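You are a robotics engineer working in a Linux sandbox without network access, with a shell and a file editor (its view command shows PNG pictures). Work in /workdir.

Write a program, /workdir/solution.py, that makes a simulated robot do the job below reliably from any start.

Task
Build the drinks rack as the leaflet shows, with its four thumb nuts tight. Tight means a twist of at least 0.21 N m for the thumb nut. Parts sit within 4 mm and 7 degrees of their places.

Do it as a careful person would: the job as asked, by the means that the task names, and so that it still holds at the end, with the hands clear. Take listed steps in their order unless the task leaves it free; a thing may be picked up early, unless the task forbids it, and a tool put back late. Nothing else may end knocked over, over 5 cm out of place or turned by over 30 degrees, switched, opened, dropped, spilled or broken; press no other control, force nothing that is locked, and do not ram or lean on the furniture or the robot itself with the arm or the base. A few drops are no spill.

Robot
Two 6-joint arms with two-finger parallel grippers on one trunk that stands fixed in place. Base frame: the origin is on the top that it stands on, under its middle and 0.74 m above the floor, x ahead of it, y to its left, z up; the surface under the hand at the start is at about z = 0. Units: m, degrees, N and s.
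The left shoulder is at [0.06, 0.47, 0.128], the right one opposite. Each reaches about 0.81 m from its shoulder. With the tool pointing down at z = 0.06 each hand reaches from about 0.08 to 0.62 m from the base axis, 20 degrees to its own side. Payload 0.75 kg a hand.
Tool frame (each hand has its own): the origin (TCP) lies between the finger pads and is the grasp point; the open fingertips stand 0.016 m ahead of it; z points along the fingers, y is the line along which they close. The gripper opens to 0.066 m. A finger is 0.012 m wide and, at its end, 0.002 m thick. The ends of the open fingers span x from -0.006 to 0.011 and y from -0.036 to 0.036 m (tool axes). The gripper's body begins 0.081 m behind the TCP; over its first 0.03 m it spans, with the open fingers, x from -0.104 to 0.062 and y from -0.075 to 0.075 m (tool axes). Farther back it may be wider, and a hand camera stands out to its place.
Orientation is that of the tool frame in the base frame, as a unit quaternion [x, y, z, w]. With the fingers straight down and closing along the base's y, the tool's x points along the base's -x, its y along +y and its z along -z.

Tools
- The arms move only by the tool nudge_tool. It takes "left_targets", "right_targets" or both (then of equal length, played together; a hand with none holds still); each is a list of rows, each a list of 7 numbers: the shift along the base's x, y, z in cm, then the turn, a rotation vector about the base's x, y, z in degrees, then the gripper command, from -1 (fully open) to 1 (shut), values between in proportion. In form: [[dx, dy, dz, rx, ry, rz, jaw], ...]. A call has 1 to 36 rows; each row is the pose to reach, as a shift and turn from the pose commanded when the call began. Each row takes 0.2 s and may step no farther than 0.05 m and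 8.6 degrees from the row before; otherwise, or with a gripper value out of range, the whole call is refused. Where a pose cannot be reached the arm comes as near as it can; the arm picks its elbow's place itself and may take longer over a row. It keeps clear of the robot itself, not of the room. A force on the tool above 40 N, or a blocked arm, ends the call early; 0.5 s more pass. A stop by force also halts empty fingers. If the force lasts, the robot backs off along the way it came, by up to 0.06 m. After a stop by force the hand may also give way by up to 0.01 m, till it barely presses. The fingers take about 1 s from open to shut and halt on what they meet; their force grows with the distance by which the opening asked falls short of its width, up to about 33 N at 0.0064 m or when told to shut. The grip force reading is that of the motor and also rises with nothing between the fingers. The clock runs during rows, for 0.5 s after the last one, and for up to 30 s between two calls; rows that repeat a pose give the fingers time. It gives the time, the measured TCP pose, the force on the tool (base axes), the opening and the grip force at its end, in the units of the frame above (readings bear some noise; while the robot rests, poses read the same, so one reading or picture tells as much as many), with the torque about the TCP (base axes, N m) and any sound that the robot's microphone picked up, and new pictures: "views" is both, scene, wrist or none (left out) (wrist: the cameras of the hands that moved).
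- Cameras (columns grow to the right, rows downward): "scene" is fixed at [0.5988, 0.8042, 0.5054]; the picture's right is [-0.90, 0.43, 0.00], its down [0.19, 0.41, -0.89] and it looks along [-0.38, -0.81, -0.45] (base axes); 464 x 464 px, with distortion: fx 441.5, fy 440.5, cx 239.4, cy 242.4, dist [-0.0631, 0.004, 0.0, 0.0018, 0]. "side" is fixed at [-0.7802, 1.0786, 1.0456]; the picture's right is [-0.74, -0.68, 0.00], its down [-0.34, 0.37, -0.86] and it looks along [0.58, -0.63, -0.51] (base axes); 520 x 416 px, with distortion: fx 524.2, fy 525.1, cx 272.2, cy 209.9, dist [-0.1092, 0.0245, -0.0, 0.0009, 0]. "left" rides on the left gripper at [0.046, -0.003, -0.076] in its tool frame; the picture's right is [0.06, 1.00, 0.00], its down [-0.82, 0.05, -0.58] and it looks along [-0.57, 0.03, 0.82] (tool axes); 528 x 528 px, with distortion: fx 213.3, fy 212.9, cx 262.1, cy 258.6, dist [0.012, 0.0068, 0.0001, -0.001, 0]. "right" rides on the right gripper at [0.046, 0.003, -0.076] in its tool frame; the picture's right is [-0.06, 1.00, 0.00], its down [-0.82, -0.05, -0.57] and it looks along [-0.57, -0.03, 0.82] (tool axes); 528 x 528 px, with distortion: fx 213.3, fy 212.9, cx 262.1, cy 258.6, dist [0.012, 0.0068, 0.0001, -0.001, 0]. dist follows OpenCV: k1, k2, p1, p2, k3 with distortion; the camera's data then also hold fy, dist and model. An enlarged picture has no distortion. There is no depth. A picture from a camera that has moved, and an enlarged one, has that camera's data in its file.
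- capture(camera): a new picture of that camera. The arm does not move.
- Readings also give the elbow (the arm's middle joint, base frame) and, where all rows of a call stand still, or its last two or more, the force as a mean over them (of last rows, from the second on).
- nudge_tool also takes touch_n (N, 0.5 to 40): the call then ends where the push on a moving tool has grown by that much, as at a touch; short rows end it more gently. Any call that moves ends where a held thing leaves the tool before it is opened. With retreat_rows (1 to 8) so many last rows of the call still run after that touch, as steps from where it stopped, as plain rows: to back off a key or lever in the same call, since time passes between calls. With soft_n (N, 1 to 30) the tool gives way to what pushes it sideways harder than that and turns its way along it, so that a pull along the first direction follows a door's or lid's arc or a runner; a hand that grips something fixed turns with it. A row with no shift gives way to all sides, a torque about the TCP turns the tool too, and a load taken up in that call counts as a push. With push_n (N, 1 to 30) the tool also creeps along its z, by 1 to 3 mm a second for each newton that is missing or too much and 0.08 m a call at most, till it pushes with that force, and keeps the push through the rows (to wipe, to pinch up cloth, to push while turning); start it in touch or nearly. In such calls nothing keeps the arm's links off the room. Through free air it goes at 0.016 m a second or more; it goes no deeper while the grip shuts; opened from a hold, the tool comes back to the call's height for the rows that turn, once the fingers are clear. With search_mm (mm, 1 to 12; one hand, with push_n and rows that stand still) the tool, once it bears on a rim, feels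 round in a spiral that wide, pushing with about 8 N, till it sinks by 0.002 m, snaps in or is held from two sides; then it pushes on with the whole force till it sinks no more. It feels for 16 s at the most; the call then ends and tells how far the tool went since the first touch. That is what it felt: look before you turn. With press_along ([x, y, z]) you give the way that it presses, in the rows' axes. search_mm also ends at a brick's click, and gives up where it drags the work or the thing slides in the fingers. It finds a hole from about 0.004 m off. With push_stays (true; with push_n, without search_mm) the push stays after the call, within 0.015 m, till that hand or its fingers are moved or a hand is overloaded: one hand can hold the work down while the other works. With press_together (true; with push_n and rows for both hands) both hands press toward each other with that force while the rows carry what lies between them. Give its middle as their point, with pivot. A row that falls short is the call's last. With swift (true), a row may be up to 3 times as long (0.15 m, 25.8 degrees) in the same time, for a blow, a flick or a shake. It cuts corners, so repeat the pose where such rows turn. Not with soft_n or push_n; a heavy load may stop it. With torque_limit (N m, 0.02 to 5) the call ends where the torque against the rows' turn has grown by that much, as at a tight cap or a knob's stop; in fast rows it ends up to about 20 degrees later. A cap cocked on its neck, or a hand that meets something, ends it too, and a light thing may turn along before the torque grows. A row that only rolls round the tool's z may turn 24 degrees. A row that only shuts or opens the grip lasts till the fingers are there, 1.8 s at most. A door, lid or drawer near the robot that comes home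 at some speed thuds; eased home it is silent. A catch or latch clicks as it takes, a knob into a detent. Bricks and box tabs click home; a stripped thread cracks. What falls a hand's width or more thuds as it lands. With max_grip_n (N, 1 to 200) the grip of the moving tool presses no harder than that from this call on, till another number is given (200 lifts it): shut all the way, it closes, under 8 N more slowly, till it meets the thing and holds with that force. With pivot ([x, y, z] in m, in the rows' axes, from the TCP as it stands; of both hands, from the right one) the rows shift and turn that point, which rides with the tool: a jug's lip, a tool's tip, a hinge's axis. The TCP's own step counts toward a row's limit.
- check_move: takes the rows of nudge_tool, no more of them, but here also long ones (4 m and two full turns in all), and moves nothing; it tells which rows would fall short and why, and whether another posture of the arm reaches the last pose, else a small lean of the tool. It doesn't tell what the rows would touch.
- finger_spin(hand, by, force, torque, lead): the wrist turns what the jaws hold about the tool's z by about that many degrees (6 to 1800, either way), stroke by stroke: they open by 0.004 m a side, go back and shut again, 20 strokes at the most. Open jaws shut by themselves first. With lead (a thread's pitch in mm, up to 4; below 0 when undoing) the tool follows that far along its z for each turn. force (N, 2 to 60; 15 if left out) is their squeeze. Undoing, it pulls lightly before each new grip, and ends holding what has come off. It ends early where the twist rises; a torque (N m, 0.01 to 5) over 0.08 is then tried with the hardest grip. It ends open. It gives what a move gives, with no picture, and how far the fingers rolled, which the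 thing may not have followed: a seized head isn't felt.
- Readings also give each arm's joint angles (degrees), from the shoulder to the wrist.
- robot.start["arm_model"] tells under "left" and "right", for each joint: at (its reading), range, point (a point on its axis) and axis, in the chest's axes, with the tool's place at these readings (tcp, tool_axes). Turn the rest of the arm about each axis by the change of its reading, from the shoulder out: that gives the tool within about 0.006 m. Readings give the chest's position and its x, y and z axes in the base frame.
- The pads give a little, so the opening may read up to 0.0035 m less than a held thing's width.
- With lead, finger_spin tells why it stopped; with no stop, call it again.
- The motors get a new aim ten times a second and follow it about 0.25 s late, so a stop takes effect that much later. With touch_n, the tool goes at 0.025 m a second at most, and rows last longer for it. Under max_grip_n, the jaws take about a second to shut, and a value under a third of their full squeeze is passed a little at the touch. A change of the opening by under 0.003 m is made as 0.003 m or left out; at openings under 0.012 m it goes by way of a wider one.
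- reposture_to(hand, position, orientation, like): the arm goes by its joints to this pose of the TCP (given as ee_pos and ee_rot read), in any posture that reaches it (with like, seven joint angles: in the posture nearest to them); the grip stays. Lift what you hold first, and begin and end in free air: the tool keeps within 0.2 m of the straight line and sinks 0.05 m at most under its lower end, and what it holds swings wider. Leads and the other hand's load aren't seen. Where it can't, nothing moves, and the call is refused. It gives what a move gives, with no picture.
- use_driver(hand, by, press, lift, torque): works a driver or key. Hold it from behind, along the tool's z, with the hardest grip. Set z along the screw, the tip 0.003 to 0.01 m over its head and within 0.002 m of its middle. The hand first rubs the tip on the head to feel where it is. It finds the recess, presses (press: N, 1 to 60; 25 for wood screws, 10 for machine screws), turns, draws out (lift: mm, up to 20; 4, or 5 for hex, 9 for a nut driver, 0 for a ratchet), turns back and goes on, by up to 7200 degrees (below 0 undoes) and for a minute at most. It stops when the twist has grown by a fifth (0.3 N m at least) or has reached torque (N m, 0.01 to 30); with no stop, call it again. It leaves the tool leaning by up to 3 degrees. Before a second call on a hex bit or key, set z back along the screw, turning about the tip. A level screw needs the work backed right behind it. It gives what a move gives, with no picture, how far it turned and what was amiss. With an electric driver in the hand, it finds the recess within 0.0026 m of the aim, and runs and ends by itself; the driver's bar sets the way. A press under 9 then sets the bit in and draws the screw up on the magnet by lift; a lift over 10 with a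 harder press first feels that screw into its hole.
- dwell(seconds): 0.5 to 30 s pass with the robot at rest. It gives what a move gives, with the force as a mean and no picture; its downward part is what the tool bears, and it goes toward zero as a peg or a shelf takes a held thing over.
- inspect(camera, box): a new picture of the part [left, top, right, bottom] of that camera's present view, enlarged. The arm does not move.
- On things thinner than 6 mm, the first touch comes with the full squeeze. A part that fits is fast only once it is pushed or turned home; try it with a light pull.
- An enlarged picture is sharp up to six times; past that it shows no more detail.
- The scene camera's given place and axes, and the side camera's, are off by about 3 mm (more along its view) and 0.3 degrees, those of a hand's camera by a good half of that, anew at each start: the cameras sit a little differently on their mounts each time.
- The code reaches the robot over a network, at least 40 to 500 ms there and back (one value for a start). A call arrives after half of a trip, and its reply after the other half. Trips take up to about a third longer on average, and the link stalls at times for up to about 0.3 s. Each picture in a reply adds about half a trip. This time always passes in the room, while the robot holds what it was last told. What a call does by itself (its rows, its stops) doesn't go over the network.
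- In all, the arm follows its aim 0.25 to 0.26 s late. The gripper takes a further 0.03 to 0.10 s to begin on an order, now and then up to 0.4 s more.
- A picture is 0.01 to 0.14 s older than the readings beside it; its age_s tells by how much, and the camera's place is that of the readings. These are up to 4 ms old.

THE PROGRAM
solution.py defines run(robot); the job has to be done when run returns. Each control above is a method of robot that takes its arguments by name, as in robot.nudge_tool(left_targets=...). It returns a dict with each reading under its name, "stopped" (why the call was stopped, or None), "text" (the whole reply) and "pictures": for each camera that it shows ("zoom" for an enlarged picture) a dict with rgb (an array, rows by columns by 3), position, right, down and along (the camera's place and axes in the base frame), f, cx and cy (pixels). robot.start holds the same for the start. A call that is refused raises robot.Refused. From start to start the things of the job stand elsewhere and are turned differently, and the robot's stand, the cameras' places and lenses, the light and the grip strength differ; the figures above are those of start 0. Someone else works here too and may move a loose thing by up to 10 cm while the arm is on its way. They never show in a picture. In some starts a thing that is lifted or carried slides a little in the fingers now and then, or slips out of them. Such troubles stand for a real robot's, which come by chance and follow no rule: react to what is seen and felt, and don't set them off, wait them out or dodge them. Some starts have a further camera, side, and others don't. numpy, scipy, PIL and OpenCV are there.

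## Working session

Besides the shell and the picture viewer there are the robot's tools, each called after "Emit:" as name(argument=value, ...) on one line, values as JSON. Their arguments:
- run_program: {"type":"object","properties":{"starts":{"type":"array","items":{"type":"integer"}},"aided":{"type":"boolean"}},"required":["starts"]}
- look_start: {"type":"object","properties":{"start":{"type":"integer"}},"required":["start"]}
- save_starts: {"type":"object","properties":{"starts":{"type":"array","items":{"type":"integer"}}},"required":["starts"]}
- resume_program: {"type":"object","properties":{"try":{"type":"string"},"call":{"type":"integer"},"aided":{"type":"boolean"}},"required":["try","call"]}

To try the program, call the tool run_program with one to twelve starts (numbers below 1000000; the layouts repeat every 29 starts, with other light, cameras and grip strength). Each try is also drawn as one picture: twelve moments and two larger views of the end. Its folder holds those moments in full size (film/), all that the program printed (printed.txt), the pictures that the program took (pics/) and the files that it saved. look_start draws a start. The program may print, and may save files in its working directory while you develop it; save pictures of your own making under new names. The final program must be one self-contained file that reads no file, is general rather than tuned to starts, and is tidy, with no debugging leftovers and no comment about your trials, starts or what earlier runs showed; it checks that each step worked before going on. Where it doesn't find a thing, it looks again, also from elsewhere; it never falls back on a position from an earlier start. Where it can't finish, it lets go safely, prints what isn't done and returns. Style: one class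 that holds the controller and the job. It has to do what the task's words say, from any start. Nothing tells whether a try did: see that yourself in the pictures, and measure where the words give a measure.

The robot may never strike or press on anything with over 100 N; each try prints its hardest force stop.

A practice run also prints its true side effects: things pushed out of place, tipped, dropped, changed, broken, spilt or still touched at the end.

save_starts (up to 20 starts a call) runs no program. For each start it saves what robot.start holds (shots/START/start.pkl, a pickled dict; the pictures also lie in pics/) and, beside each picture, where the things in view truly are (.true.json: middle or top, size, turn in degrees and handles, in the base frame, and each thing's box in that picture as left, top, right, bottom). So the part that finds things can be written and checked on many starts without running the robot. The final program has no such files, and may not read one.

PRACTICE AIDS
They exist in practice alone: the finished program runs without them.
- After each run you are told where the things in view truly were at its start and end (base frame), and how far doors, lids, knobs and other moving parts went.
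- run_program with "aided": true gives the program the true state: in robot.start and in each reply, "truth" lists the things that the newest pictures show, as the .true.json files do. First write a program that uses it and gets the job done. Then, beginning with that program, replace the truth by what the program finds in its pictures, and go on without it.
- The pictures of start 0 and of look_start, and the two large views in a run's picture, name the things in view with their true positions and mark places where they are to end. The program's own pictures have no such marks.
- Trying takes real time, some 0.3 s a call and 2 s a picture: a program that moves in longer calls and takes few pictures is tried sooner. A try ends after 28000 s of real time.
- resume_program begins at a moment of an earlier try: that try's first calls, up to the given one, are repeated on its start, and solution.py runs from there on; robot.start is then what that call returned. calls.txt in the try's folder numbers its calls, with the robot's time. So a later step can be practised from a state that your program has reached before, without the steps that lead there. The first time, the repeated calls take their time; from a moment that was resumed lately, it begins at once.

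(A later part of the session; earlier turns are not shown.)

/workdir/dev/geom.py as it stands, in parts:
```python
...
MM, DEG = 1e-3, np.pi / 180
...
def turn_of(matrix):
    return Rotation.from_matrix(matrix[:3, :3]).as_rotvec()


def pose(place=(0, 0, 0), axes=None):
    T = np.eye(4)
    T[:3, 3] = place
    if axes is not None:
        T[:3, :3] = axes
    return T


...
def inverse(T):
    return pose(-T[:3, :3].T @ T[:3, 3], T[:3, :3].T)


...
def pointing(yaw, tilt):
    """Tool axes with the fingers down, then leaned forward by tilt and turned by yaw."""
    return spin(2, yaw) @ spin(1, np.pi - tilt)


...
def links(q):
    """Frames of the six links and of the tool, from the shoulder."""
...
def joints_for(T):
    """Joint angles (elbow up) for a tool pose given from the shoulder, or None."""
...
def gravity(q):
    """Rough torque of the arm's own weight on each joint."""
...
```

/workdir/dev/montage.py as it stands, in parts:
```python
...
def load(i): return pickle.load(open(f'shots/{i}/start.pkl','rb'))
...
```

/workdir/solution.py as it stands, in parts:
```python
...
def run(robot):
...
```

```bash
cd /workdir/dev; cat > fr.py <<'EOF'
from geom import *
import pickle
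np.set_printoptions(precision=2,suppress=True,linewidth=190)
for run in('011_start0','011_start5'):
  L=pickle.load(open(f'/workdir/runs/{run}/log.pkl','rb'))
  for h in('left','right'):
    A=np.array([l['aim'][h] for l in L])/DEG; Q=np.array([l['q'][h] for l in L])/DEG; G=np.array([gravity(q*DEG) for q in Q])
    dA=np.diff(A,axis=0); dQ=np.diff(Q,axis=0); lag=(A-Q)[1:]; G=G[1:]
    print(run,h)
    for j in range(6):
        m=(np.abs(dA[:,j])>1)&(np.abs(dA).max(1)<3); s=np.sign(dA[m,j])
        X=np.c_[np.ones(m.sum()),s,G[m,j],s*np.abs(G[m,j]),dA[m,j]]; c=np.linalg.lstsq(X,lag[m,j],rcond=None)[0]
        X2=X[:,:3]; c2=np.linalg.lstsq(X2,lag[m,j],rcond=None)[0]
        m3=(np.abs(dA).max(1)>10)&(np.abs(dA[:,j])>3); c3=np.linalg.lstsq(np.c_[np.ones(m3.sum()),np.sign(dA[m3,j]),G[m3,j]],lag[m3,j],rcond=None)[0]
        print(j,c,'sd',np.std(lag[m,j]-X@c).round(3),'|',c2,np.std(lag[m,j]-X2@c2).round(3),'| big',c3,'G',np.array([G[:,j].min(),G[:,j].max()]))
    if h=='right' and run[-1]=='0':
        for k in range(0,19): print(round(L[k+1]['t'],1),dA[k],dQ[k],lag[k])
EOF
python3 fr.py
```

```text
011_start0 left
0 [-0.67  0.36  0.    0.   -0.07] sd 0.632 | [-0.66  0.26  0.  ] 0.633 | big [-0.71  0.19  0.  ] G [0. 0.]
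1 [ 0.18  0.15 -0.06  0.14  0.03] sd 0.446 | [ 0.05  0.57 -0.01] 0.489 | big [ 0.16  0.26 -0.01] G [-0.25  4.81]
2 [ 3.77  0.1  -0.67  0.    0.08] sd 0.52 | [ 3.75  0.23 -0.66] 0.52 | big [ 3.85  0.59 -0.67] G [3.59 4.15]
3 [ 1.45  1.32  3.09 -0.52 -0.72] sd 0.577 | [1.48 0.12 3.04] 0.606 | big [1.74 0.36 3.62] G [-0.41  0.21]
4 [-0.69 -0.91 -1.41 -1.61  0.93] sd 0.644 | [-0.79  0.1  -1.23] 0.712 | big [-1.73  0.56  2.19] G [-0.04  0.41]
5 [-1.16  1.03 28.71 49.63 -0.68] sd 0.449 | [-1.19  0.19 39.85] 0.494 | big [  -1.45   -0.05 -199.39] G [-0.01  0.02]
011_start0 right
0 [-0.14 -0.1   0.    0.    0.29] sd 0.568 | [-0.14  0.34  0.  ] 0.574 | big [-0.05  0.03  0.  ] G [0. 0.]
1 [ 0.52  0.04 -0.15  0.08  0.08] sd 0.156 | [ 0.67  0.49 -0.18] 0.191 | big [ 0.5   0.49 -0.13] G [0.9 6.1]
2 [ 1.95 -0.12 -0.58  0.15 -0.06] sd 0.278 | [ 1.82  0.37 -0.55] 0.28 | big [ 2.27  0.6  -0.67] G [3.41 4.22]
3 [-0.64  0.32  3.    0.3  -0.07] sd 0.428 | [-0.63  0.29  2.96] 0.431 | big [-0.74  0.51  3.56] G [-0.2   0.54]
4 [-0.37 -0.12  0.35  0.22  0.1 ] sd 0.258 | [-0.36  0.08  0.34] 0.262 | big [-0.31  0.15 -0.14] G [-0.18  0.5 ]
5 [  0.23  -0.33 -14.98  60.71   0.21] sd 0.438 | [0.19 0.21 7.61] 0.458 | big [  0.31   0.29 168.  ] G [-0.01  0.01]
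9.6 [ 19.58  10.96   0.7  -26.04 -15.89  45.86] [ 19.34  10.19   1.5  -26.16 -15.92  44.99] [-0.03  0.54 -0.67  0.08 -0.13  0.48]
10.6 [-1.89 -1.78 -1.32 -1.92  1.47  1.69] [-1.26 -0.53 -1.   -2.05  1.42  2.16] [-0.66 -0.7  -0.99  0.21 -0.07  0.01]
11.5 [0. 0. 0. 0. 0. 0.] [-0.05 -0.06 -0.08 -0.02  0.1  -0.08] [-0.62 -0.64 -0.91  0.24 -0.17  0.09]
14.2 [0. 0. 0. 0. 0. 0.] [-0.05 -0.02 -0.1   0.05  0.01  0.03] [-0.57 -0.62 -0.81  0.19 -0.18  0.06]
15.3 [ 1.89  1.61 -1.83  1.5  -1.69 -1.34] [ 1.67  0.51 -1.49  0.82 -1.59 -0.64] [-0.35  0.48 -1.15  0.86 -0.28 -0.64]
16.4 [ 0.7   0.6   0.59  0.59 -0.8   0.56] [ 0.52  0.78 -0.01  0.71 -0.61 -0.04] [-0.16  0.3  -0.56  0.74 -0.47 -0.05]
17.5 [-0.49  0.31  0.42  0.39 -0.26  0.32] [ 0.02  0.14  0.34  0.38 -0.81  0.06] [-0.67  0.47 -0.48  0.75  0.08  0.21]
18.6 [-0.21 -0.2  -0.23 -0.15 -0.17 -0.18] [-0.28  0.09  0.02  0.07 -0.3  -0.07] [-0.59  0.18 -0.72  0.53  0.2   0.11]
19.6 [ 0.22  0.25  0.29 -0.28  0.27 -0.16] [-0.    0.09  0.   -0.06  0.42  0.15] [-0.37  0.33 -0.44  0.31  0.05 -0.2 ]
20.5 [0. 0. 0. 0. 0. 0.] [ 0.02  0.07 -0.06 -0.04  0.11 -0.  ] [-0.39  0.27 -0.38  0.35 -0.06 -0.2 ]
23.2 [0. 0. 0. 0. 0. 0.] [-0.01 -0.02  0.06 -0.   -0.04  0.01] [-0.38  0.28 -0.44  0.35 -0.01 -0.21]
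28.5 [ -9.94 -30.64  17.14  22.9   -1.51 -74.29] [-10.42 -30.21  16.42  23.54  -1.24 -74.51] [ 0.1  -0.15  0.28 -0.29 -0.29  0.01]
29.7 [ 1.11 -1.   -1.91  1.67  1.21 -1.26] [ 0.79 -1.03 -1.35  1.86  1.23 -1.36] [ 0.41 -0.13 -0.28 -0.48 -0.31  0.11]
30.8 [ 1.63 -1.69  1.89 -1.24  1.15  1.39] [ 0.98 -1.76  1.24 -0.68  0.85  0.65] [ 1.06 -0.06  0.37 -1.03 -0.01  0.84]
31.9 [ 0.76  0.84 -0.75  0.96 -0.87 -0.94] [ 0.87  0.26 -0.01  0.73 -0.41 -0.39] [ 0.95  0.52 -0.37 -0.81 -0.47  0.3 ]
32.9 [ 0.27 -0.44 -0.26  0.42 -0.32 -0.37] [ 0.44  0.06 -0.29  0.33 -0.44 -0.55] [ 0.78  0.03 -0.34 -0.71 -0.36  0.48]
34.0 [ 0.25 -0.26 -0.19  0.15 -0.28 -0.29] [-0.01 -0.07 -0.26  0.42 -0.11 -0.52] [ 1.04 -0.17 -0.27 -0.98 -0.53  0.71]
35.1 [ 0.18 -0.2  -0.16 -0.17 -0.16 -0.24] [ 0.3  -0.08 -0.25 -0.22  0.02  0.01] [ 0.92 -0.3  -0.18 -0.93 -0.71  0.46]
40.6 [ -0.53  33.45 -19.73 -35.94   4.67  73.05] [  0.82  32.44 -18.49 -36.98   3.61  72.97] [-0.43  0.72 -1.41  0.12  0.35  0.54]
011_start5 left
0 [ 5.73 -9.56  0.    0.    6.77] sd 7.426 | [5.51 0.43 0.  ] 7.636 | big [5.36 1.72 0.  ] G [0. 0.]
1 [ 1.11  0.14 -0.16  0.07 -0.27] sd 1.927 | [ 1.04 -0.09 -0.14] 1.931 | big [ 2.48  2.09 -0.83] G [-0.23  4.54]
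2 [-13.97   5.94   3.55  -1.61   0.91] sd 1.611 | [-10.99   1.03   2.8 ] 1.653 | big [-11.92   1.45   3.12] G [3.59 4.13]
3 [ 0.71  1.18 -0.2  -0.18 -0.59] sd 1.697 | [ 0.74  0.23 -0.22] 1.704 | big [ 0.21 -0.25 -1.56] G [-0.41  0.15]
4 [ 0.44 -6.55 -7.79  1.39  4.28] sd 1.744 | [-0.74  0.25 -4.34] 1.989 | big [-2.65  1.47  3.09] G [-0.04  0.41]
5 [  2.61   2.45 -64.99 144.27  -3.04] sd 4.717 | [  2.51  -1.59 -39.45] 4.798 | big [    1.75    -1.33 -1019.55] G [-0.01  0.02]
011_start5 right
0 [ 4.64  9.56  0.    0.   -7.34] sd 5.469 | [ 4.73 -1.76  0.  ] 5.881 | big [5.01 1.96 0.  ] G [0. 0.]
1 [ 2.83  2.52 -1.    0.12 -1.43] sd 2.219 | [ 3.06  0.74 -1.07] 2.273 | big [ 3.3   0.58 -1.12] G [0.94 6.23]
2 [ 11.16 -20.62  -2.72   4.7    1.37] sd 2.658 | [ 9.66 -0.56 -2.43] 2.869 | big [-36.64  -1.93   9.56] G [3.47 4.26]
3 [-2.48  4.88 10.79 -2.33 -2.38] sd 2.165 | [-2.44  0.65 11.19] 2.321 | big [-2.64  0.37 11.77] G [-0.25  0.54]
4 [ 0.96  2.19  2.55 -7.92  0.03] sd 2.054 | [0.69 0.53 3.63] 2.379 | big [-0.05  1.26  7.61] G [-0.12  0.53]
5 [   1.12    2.56  438.54 -225.13   -1.17] sd 3.075 | [  1.38  -0.25 370.75] 3.126 | big [  1.37   1.04 754.4 ] G [-0.01  0.01]
```

```bash
cd /workdir; cat runs/011_start5/printed.txt runs/011_start0/printed.txt | head -20; cd dev; python3 - <<'EOF'
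from geom import *
import pickle
np.set_printoptions(precision=1,suppress=True,linewidth=190)
SH={'left':np.array([.06,.47,.128]),'right':np.array([.06,-.47,.128])}
for run in('011_start5','011_start0'):
  L=pickle.load(open(f'/workdir/runs/{run}/log.pkl','rb'))
  for k,l in enumerate(L):
    if k and np.abs(l['aim']['left']-L[k-1]['aim']['left']).max()<.1: continue
    o=[]
    for h in('left','right'):
        A,Q=links(l['aim'][h])[6],links(l['q'][h])[6]; o+=[(A[:3,3]+SH[h])*100,(A-Q)[:3,3]*1000,turn_of(inverse(Q)@A)/DEG]
    print(k,*o)
EOF
```

```text
0 [30. 30. 30.] [-2.4  4.4 -4.1] [-0.5  0.1  0.2] [ 30. -30.  30.] [-3.7  0.8  3.2] [-1.1 -0.5 -0.2]
1 [22.1 24.7 31.5] [-2.2  0.1 -5.7] [-0.9 -0.1  0.7] [ 34.7 -21.4  25.4] [-1.1  0.3 -2.6] [-0.5  0.8  0.2]
12 [41.4 33.8 25.7] [ 2.   0.3 -6.6] [-1.4  0.1  0.1] [ 25.4 -29.   31.4] [-1.6 -1.8 -2.3] [-0.1  0.4 -0.1]
19 [28.3 23.1 29.2] [-1.5 -0.9 -0.5] [-0.1 -0.7 -0.3] [ 40.2 -26.2  30.2] [ 1.9 -2.9  2.8] [-0.6  0.3  1.5]
26 [34.3 29.2 27.3] [ 3.3  0.  -2. ] [-0.2  0.2 -1.1] [ 21.9 -20.8  32.2] [-3.8 -0.7  4.8] [-2.   1.8  0.5]
33 [40.2 34.  32.4] [1.7 0.9 0.2] [-0.4 -0.5 -0.1] [ 30.4 -16.2  31.1] [-1.9  1.   2.1] [-1.   1.1  0.9]
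44 [20.  29.  31.8] [-0.8  1.4 -7.7] [-0.5  0.6 -0.3] [ 40.2 -31.5  31.2] [-2.9 -4.1  4. ] [-1.3  0.8 -0. ]
51 [19.2 24.5 26.1] [-0.5 -0.8 -6.5] [-0.8  0.3  0.4] [ 38.7 -29.1  29.4] [-3.4  0.8  2.1] [-0.3 -0.3 -0.7]
58 [18.1 37.5 27.7] [ 1.5  0.5 -3.8] [-0.6 -0.2 -0.2] [ 27.5 -38.9  27.4] [-1.8 -2.7 -3.5] [-0.1  0.5  0.6]
65 [32.6 43.2 27.5] [47.6 36.4  0.3] [-1.9 -3.4 -6.8] [ 18.8 -32.1  29.8] [-49.5  35.4   0.2] [-0.6  3.5 -6.1]
76 [34.3 19.2 28.4] [49.9 32.6  7.9] [-1.3 -4.2 -6.9] [ 20.  -25.1  32.5] [-50.7  39.1   2.7] [-1.2  4.3 -5.3]
83 [37.3 28.3 25.7] [52.2 36.1  5.6] [-1.2 -2.9 -7.7] [ 28.3 -16.1  27.4] [-48.   35.8  -1. ] [ 0.1  3.7 -6.3]
90 [17.8 30.2 29.1] [47.8 37.4  1.2] [-1.7 -3.2 -6.2] [ 41.5 -40.   27.9] [-49.1  34.    5.1] [-1.1  3.3 -5.1]
97 [16.8 38.7 27.2] [49.2 37.1 -1.6] [-2.1 -3.  -7.1] [ 40.9 -30.3  25.6] [-51.5  35.6   5.7] [ 0.7  2.6 -6.7]
108 [32.2 39.4 27.7] [54.2 36.2  5.6] [-2.9 -4.2 -6.4] [ 19.5 -22.2  30.3] [-52.3  35.3   0. ] [-0.4  3.5 -6.1]
0 [30. 30. 30.] [-0.7  2.5 -6.1] [-0.5 -0.6 -0.1] [ 30. -30.  30.] [ 0.5 -1.5  0.5] [-0.1 -0.2 -0.1]
1 [22.1 24.7 31.5] [-0.9 -0.4 -7.5] [-1.3 -0.4  0.8] [ 34.7 -21.4  25.4] [2. 3. 0.] [-0.2  0.   0.6]
12 [41.4 33.8 25.7] [ 1.9  0.1 -8.3] [-1.3 -0.  -0.1] [ 25.4 -29.   31.4] [ 0.3 -0.4 -0.6] [ 0.2 -0.2 -0.1]
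19 [28.3 23.1 29.2] [-1.3 -0.4 -2.7] [-0.4 -0.7 -0.3] [ 40.2 -26.2  30.2] [4.  0.7 2.7] [0.  0.1 1.3]
26 [34.3 29.2 27.3] [ 3.9  0.1 -5.2] [-0.6  0.4 -1.1] [ 21.9 -20.8  32.2] [-1.4 -0.4  5.8] [-1.4  1.1  0.2]
33 [40.2 34.  32.4] [ 1.9  0.2 -3. ] [-1.1 -0.5  0.2] [ 30.4 -16.2  31.1] [0.7 2.3 1.9] [-0.3  0.7  0.9]
44 [20.  29.  31.8] [-1.   1.2 -8.5] [-0.7  0.3 -0.5] [ 40.2 -31.5  31.2] [-0.9 -0.9  7.7] [-1.6  0.1 -0. ]
51 [19.2 24.5 26.1] [-0.  -1.8 -8.5] [-0.6  0.1  0.5] [ 38.7 -29.1  29.4] [-1.   2.   2.9] [ 0.2 -0.8 -0.7]
58 [18.1 37.5 27.7] [ 1.4 -0.5 -5.4] [-1.  -0.2 -0.2] [ 27.5 -38.9  27.4] [ 0.5 -1.4 -2.6] [ 0.9 -0.   0.8]
65 [32.6 43.2 27.5] [ 4.1 -0.1 -5.1] [-1.1 -0.5 -0.4] [ 18.8 -32.1  29.8] [ 1.8  3.3 -0.5] [-0.4  0.5  0.2]
76 [34.3 19.2 28.4] [ 0.9 -4.5 -2.7] [-0.7 -1.  -0. ] [ 20.  -25.1  32.5] [ 1.8  2.9 -0.8] [-0.1  0.8  0.7]
83 [37.3 28.3 25.7] [ 3.5 -0.  -5.4] [-0.3  0.4 -1. ] [ 28.3 -16.1  27.4] [2.7 0.6 1.6] [ 0.5 -0.7  0. ]
90 [17.8 30.2 29.1] [-2.1  0.5 -9.4] [-1.  -0.   0.6] [ 41.5 -40.   27.9] [ 3.2 -0.9  0.3] [-0.5  0.3  0.9]
97 [16.8 38.7 27.2] [  0.8   0.9 -11.1] [-1.3  0.4 -0.4] [ 40.9 -30.3  25.6] [-0.5  2.8  3.6] [ 1.  -0.8 -0.9]
108 [32.2 39.4 27.7] [ 4.3  0.3 -5.3] [-2.1 -0.4  0.5] [ 19.5 -22.2  30.3] [ 0.8 -0.8  0.1] [ 0.1 -0.4  0.6]
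```

```bash
cd /workdir; sed -n 64,68p runs/011_start5/calls.txt;  sed -n 64,68p runs/011_start0/calls.txt; cat > solution.py <<'EOF'
import sys; sys.path.insert(0,'/workdir/dev')
from geom import *
import pickle
np.set_printoptions(precision=2,suppress=True,linewidth=190)
SH={'left':np.array([.06,.47,.128]),'right':np.array([.06,-.47,.128])}
def fk(h,q): return pose(SH[h])@links(q)[6]
def ik(h,T): return joints_for(pose(-SH[h])@T)
def rd(r,h): return ik(h,pose(r[h+'_ee_pos'],Rotation.from_quat(r[h+'_ee_rot']).as_matrix()))
def run(robot):
    h='right'; T=pose([.32,-.12,.16],pointing(0.3,0.3)); q0=ik(h,T); aim=[q0]; out=open('out.txt','w')
    robot.reposture_to(hand='left',position=[.3,.35,.3],orientation=[0,1,0,0])
    r=robot.reposture_to(hand=h,position=list(T[:3,3]),orientation=list(Rotation.from_matrix(T[:3,:3]).as_quat()),like=list(np.array([q0[0],q0[1],0,q0[2]+np.pi/2,q0[3],q0[4],q0[5]])/DEG))
    print(r['text'].split('\n')[:3],r['time_s'],q0/DEG,(rd(r,h)-q0)/DEG,file=out)
    def go(Q,n=1,hold=0):
        T0=fk(h,aim[0]); R=[]
        for k in list(range(1,n+1))+[n]*hold:
            T=fk(h,aim[0]+(Q-aim[0])*k/n); R.append(list(100*(T-T0)[:3,3])+list(turn_of(T@inverse(T0))/DEG)+[-1])
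        r=robot.nudge_tool(views='none',right_targets=R); aim[0]=Q
        print(r['time_s'],(Q-q0)/DEG,(rd(r,h)-q0)/DEG,np.array(r['right_joint angles'])[[0,1,3,4,5,6]],r['stopped'],file=out)
    for a in [0]+list(np.arange(1,9)*.25)+list(2-np.arange(1,9)*.25): go(q0+a*DEG)
    for k in range(3): go(q0+3*DEG,2); go(q0,2)
    for k in range(3): go(q0-3*DEG,2); go(q0,6,3)
    for k in range(3): go(q0+3*DEG,2); go(q0,6,3)
EOF
```

```text
64 106.5 s nudge_tool
65 107.6 s nudge_tool
66 110.7 s nudge_tool
67 111.7 s nudge_tool
68 112.6 s nudge_tool
64 107.5 s nudge_tool
65 108.6 s nudge_tool
66 112.3 s nudge_tool
67 113.5 s nudge_tool
68 114.4 s nudge_tool
```

Emit:
run_program(starts=[0], aided=true)

```text
start 0: the program ran to its end; ended at 47 s after 37 calls; force stops 0; side effects: none; picture: runs/012_start0/film.png
truly, at the start (base frame, m): upper deck middle [0.365, 0.23, 0.015], turned 0.0 degrees; rack post middle [0.495, -0.303, 0.091], turned -90.0 degrees; bay divider middle [0.295, -0.312, 0.033], turned -90.0 degrees; rack post middle [0.495, -0.361, 0.091], turned -90.0 degrees; bay divider middle [0.295, -0.364, 0.033], turned -90.0 degrees; rack post middle [0.495, -0.419, 0.091], turned -90.0 degrees; bay divider middle [0.295, -0.416, 0.033], turned -90.0 degrees; rack post middle [0.495, -0.477, 0.091], turned -90.0 degrees; bay divider middle [0.295, -0.468, 0.033], turned -90.0 degrees; red bay tag middle [0.126, -0.125, 0.015], turned 159.0 degrees; orange bay tag middle [0.482, -0.112, 0.015], turned -145.0 degrees; yellow bay tag middle [0.227, -0.018, 0.015], turned 105.0 degrees; green bay tag middle [0.064, 0.087, 0.015], turned 23.0 degrees; blue bay tag middle [0.51, -0.172, 0.015], turned -69.0 degrees; purple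 bay tag middle [0.119, -0.259, 0.015], turned 146.0 degrees; drinks sign middle [0.405, -0.39, 0.038], turned -90.0 degrees
truly, at the end (base frame, m): upper deck middle [0.365, 0.23, 0.015], turned 0.0 degrees; rack post middle [0.495, -0.303, 0.091], turned -90.0 degrees; bay divider middle [0.295, -0.312, 0.033], turned -90.0 degrees; rack post middle [0.495, -0.361, 0.091], turned -90.0 degrees; bay divider middle [0.295, -0.364, 0.033], turned -90.0 degrees; rack post middle [0.495, -0.419, 0.091], turned -90.0 degrees; bay divider middle [0.295, -0.416, 0.033], turned -90.0 degrees; rack post middle [0.495, -0.477, 0.091], turned -90.0 degrees; bay divider middle [0.295, -0.468, 0.033], turned -90.0 degrees; red bay tag middle [0.126, -0.125, 0.015], turned 159.0 degrees; orange bay tag middle [0.482, -0.112, 0.015], turned -145.0 degrees; yellow bay tag middle [0.227, -0.018, 0.015], turned 105.0 degrees; green bay tag middle [0.064, 0.087, 0.015], turned 23.0 degrees; blue bay tag middle [0.51, -0.172, 0.015], turned -69.0 degrees; purple bay tag middle [0.119, -0.259, 0.015], turned 146.0 degrees; drinks sign middle [0.405, -0.39, 0.038], turned -90.0 degrees
```

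```bash
cd /workdir; cat runs/012_start0/out.txt
```

```text
['time_s: 3.7', 'left_ee_pos: [0.3016, 0.3474, 0.2947]', 'left_ee_rot: [0.003, 1.0, 0.004, -0.007]'] 3.7 [ 58.52   7.35   5.56 -12.48  64.55  45.48] [-0.31  0.12  0.36  0.51 -0.02 -0.45]
4.6 [0. 0. 0. 0. 0. 0.] [-0.27  0.34  0.36  0.14 -0.02 -0.15] [ 58.2   7.7  95.9 -12.3  64.6  45.2] None
5.5 [0.25 0.25 0.25 0.25 0.25 0.25] [0.04 0.57 0.51 0.25 0.22 0.03] [ 58.6   7.9  96.  -12.3  64.8  45.5] None
6.4 [0.5 0.5 0.5 0.5 0.5 0.5] [0.24 0.77 0.63 0.63 0.56 0.34] [ 58.7   8.2  96.2 -11.8  65.1  45.7] None
7.3 [0.75 0.75 0.75 0.75 0.75 0.75] [0.54 1.07 0.91 0.64 0.7  0.7 ] [ 59.    8.4  96.5 -11.8  65.3  46. ] None
8.2 [1. 1. 1. 1. 1. 1.] [0.6  1.18 1.32 1.21 0.79 0.85] [ 59.1   8.6  96.8 -11.3  65.4  46.3] None
9.0 [1.25 1.25 1.25 1.25 1.25 1.25] [1.08 1.46 1.5  1.22 1.07 1.34] [ 59.6   8.9  97.1 -11.3  65.6  46.8] None
9.9 [1.5 1.5 1.5 1.5 1.5 1.5] [1.14 1.74 1.71 1.58 1.27 1.32] [ 59.7   9.2  97.2 -10.9  65.9  46.8] None
10.8 [1.75 1.75 1.75 1.75 1.75 1.75] [1.63 1.96 2.16 1.63 1.5  1.84] [ 60.1   9.3  97.7 -10.9  66.1  47.3] None
11.7 [2. 2. 2. 2. 2. 2.] [1.74 2.24 2.18 2.1  1.98 1.91] [ 60.2   9.6  97.7 -10.3  66.6  47.3] None
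12.6 [1.75 1.75 1.75 1.75 1.75 1.75] [1.75 2.22 2.25 1.93 1.93 1.74] [ 60.2   9.6  97.7 -10.5  66.6  47.1] None
13.4 [1.5 1.5 1.5 1.5 1.5 1.5] [1.69 2.28 2.18 1.88 1.61 1.61] [ 60.2   9.7  97.7 -10.7  66.2  47.1] None
14.3 [1.25 1.25 1.25 1.25 1.25 1.25] [1.5  2.31 1.89 1.69 1.55 1.47] [ 60.    9.7  97.4 -10.8  66.1  46.9] None
15.2 [1. 1. 1. 1. 1. 1.] [1.35 2.27 1.84 1.   1.1  1.22] [ 59.8   9.6  97.3 -11.3  65.7  46.5] None
16.1 [0.75 0.75 0.75 0.75 0.75 0.75] [0.97 2.24 1.43 1.1  1.06 0.77] [ 59.5   9.6  97.  -11.3  65.7  46.2] None
17.0 [0.5 0.5 0.5 0.5 0.5 0.5] [0.81 2.01 1.38 0.57 0.65 0.79] [ 59.3   9.4  96.9 -11.8  65.2  46.2] None
17.9 [0.25 0.25 0.25 0.25 0.25 0.25] [0.29 1.94 1.06 0.69 0.51 0.32] [ 58.9   9.3  96.6 -11.9  65.1  45.8] None
18.8 [0. 0. 0. 0. 0. 0.] [0.21 1.59 0.88 0.28 0.24 0.  ] [ 58.7   9.   96.4 -12.2  64.9  45.4] None
19.8 [3. 3. 3. 3. 3. 3.] [2.72 3.48 2.94 3.07 2.83 2.53] [61.2 10.9 98.5 -9.4 67.4 47.9] None
20.9 [0. 0. 0. 0. 0. 0.] [0.04 1.6  1.02 0.45 0.05 0.04] [ 58.6   9.   96.6 -12.1  64.6  45.5] None
22.0 [3. 3. 3. 3. 3. 3.] [2.92 3.42 3.09 2.68 2.67 2.78] [61.4 10.8 98.6 -9.7 67.2 48.1] None
23.1 [0. 0. 0. 0. 0. 0.] [0.   1.64 0.91 0.48 0.29 0.07] [ 58.5   9.   96.5 -12.1  64.8  45.5] None
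24.2 [3. 3. 3. 3. 3. 3.] [2.92 3.31 3.1  2.75 2.68 2.85] [61.4 10.7 98.7 -9.7 67.2 48.3] None
25.2 [0. 0. 0. 0. 0. 0.] [0.25 1.83 0.67 0.38 0.47 0.21] [ 58.7   9.2  96.1 -12.   65.1  45.6] None
26.3 [-3. -3. -3. -3. -3. -3.] [-2.93 -1.52 -1.8  -2.55 -2.86 -2.77] [ 55.6   5.9  93.6 -15.   61.8  42.6] None
28.8 [0. 0. 0. 0. 0. 0.] [-0.31  0.29  0.08  0.13  0.2  -0.58] [ 58.3   7.7  95.5 -12.4  64.8  45. ] None
30.1 [-3. -3. -3. -3. -3. -3.] [-3.07 -1.59 -2.09 -2.3  -2.67 -3.41] [ 55.5   5.8  93.4 -14.8  61.9  42.1] None
32.6 [0. 0. 0. 0. 0. 0.] [-0.23  0.35  0.32  0.02 -0.03  0.04] [ 58.3   7.7  95.9 -12.4  64.6  45.3] None
33.7 [-3. -3. -3. -3. -3. -3.] [-2.89 -1.51 -1.79 -2.72 -2.86 -2.79] [ 55.6   5.9  93.7 -15.1  61.8  42.6] None
36.2 [0. 0. 0. 0. 0. 0.] [-0.01  0.22  0.27 -0.27  0.13  0.21] [ 58.5   7.6  95.8 -12.7  64.7  45.6] None
37.2 [3. 3. 3. 3. 3. 3.] [2.71 3.23 3.16 2.93 2.65 2.7 ] [61.3 10.5 98.8 -9.6 67.2 48.1] None
39.7 [0. 0. 0. 0. 0. 0.] [ 0.15  1.54  0.95  0.19  0.15 -0.02] [ 58.7   9.   96.4 -12.3  64.8  45.4] None
40.8 [3. 3. 3. 3. 3. 3.] [2.79 3.22 3.   2.92 3.06 2.5 ] [61.3 10.6 98.6 -9.5 67.5 47.9] None
43.3 [0. 0. 0. 0. 0. 0.] [0.13 1.5  0.88 0.52 0.22 0.17] [ 58.7   8.9  96.4 -12.   64.8  45.7] None
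44.4 [3. 3. 3. 3. 3. 3.] [2.79 3.26 3.16 2.82 2.56 2.82] [61.4 10.7 98.7 -9.7 67.2 48.3] None
46.9 [0. 0. 0. 0. 0. 0.] [ 0.18  1.63  0.8   0.42  0.5  -0.1 ] [ 58.7   9.   96.4 -12.1  65.   45.4] None
```

```bash
cd /workdir/dev; python3 - <<'EOF'
from geom import *
import re
np.set_printoptions(precision=2,suppress=True,linewidth=190)
q0=np.array([58.52,7.35,5.56,-12.48,64.55,45.48])*DEG
for l in open('/workdir/runs/012_start0/out.txt').readlines()[1:]:
    a,q=[np.array(s.split(),float)*DEG for s in re.findall(r'\[(.*?)\]',l)[:2]]
    A,Q=links(q0+a)[6],links(q0+q)[6]; print(round(a[0]/DEG,2),(Q-A)[:3,3]*1000,turn_of(Q@inverse(A))/DEG)
EOF
```

```text
0.0 [ 0.53 -2.2  -4.76] [-0.55  0.46 -0.15]
0.25 [ 0.78 -1.74 -3.9 ] [-0.53  0.27  0.01]
0.5 [ 0.88 -1.57 -2.89] [-0.37  0.33 -0.15]
0.75 [ 1.33 -1.48 -3.2 ] [-0.44  0.13 -0.12]
1.0 [ 1.42 -2.04 -3.16] [-0.18  0.33 -0.27]
1.25 [ 0.8  -1.21 -2.84] [-0.23  0.13 -0.22]
1.5 [ 1.81 -1.54 -2.87] [-0.19  0.18 -0.16]
1.75 [ 0.44 -1.62 -3.61] [-0.36  0.1  -0.13]
2.0 [ 0.89 -1.63 -2.77] [-0.32  0.28 -0.2 ]
1.75 [-1.98 -2.42 -6.32] [-0.92  0.71 -0.07]
1.5 [-4.01 -1.84 -9.71] [-1.16  1.09 -0.05]
1.25 [ -4.68  -1.82 -11.74] [-1.47  1.36 -0.14]
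1.0 [ -4.21  -2.12 -14.13] [-1.86  1.12  0.12]
0.75 [ -4.25  -2.   -15.28] [-1.96  1.54  0.05]
0.5 [ -4.22  -2.21 -16.4 ] [-2.08  1.37 -0.02]
0.25 [ -3.51  -2.74 -17.76] [-2.12  1.78 -0.19]
0.0 [ -4.18  -2.31 -17.41] [-2.17  1.63  0.09]
3.0 [ 1.84 -0.27 -3.13] [-0.26  0.19  0.19]
0.0 [ -3.67  -2.8  -18.28] [-2.04  1.77 -0.12]
3.0 [ 1.62 -0.19 -3.24] [-0.33 -0.16  0.29]
0.0 [ -3.6   -3.22 -18.11] [-2.16  1.87 -0.24]
3.0 [ 1.39 -0.15 -2.55] [-0.21 -0.14  0.2 ]
0.0 [ -4.5   -1.79 -18.21] [-2.29  1.85 -0.14]
-3.0 [ -3.41  -1.75 -19.88] [-1.98  1.99 -0.24]
0.0 [ 1.13 -2.01 -2.89] [-0.58  0.35  0.17]
-3.0 [ -2.86  -1.72 -17.9 ] [-1.95  1.99  0.12]
0.0 [ 0.73 -2.01 -4.51] [-0.52  0.36 -0.27]
-3.0 [ -3.24  -1.84 -19.89] [-2.1   1.86 -0.16]
0.0 [ 0.02 -1.78 -3.16] [-0.61  0.11 -0.18]
3.0 [ 2.05 -0.88 -2.37] [-0.11 -0.02  0.08]
0.0 [ -3.62  -2.73 -17.32] [-2.16  1.52  0.09]
3.0 [ 1.39 -1.15 -1.54] [-0.37  0.07  0.3 ]
0.0 [ -4.34  -2.28 -16.87] [-1.91  1.79 -0.21]
3.0 [ 2.01 -0.44 -2.51] [-0.09 -0.13  0.1 ]
0.0 [ -4.58  -2.71 -17.49] [-2.32  1.84  0.07]
```

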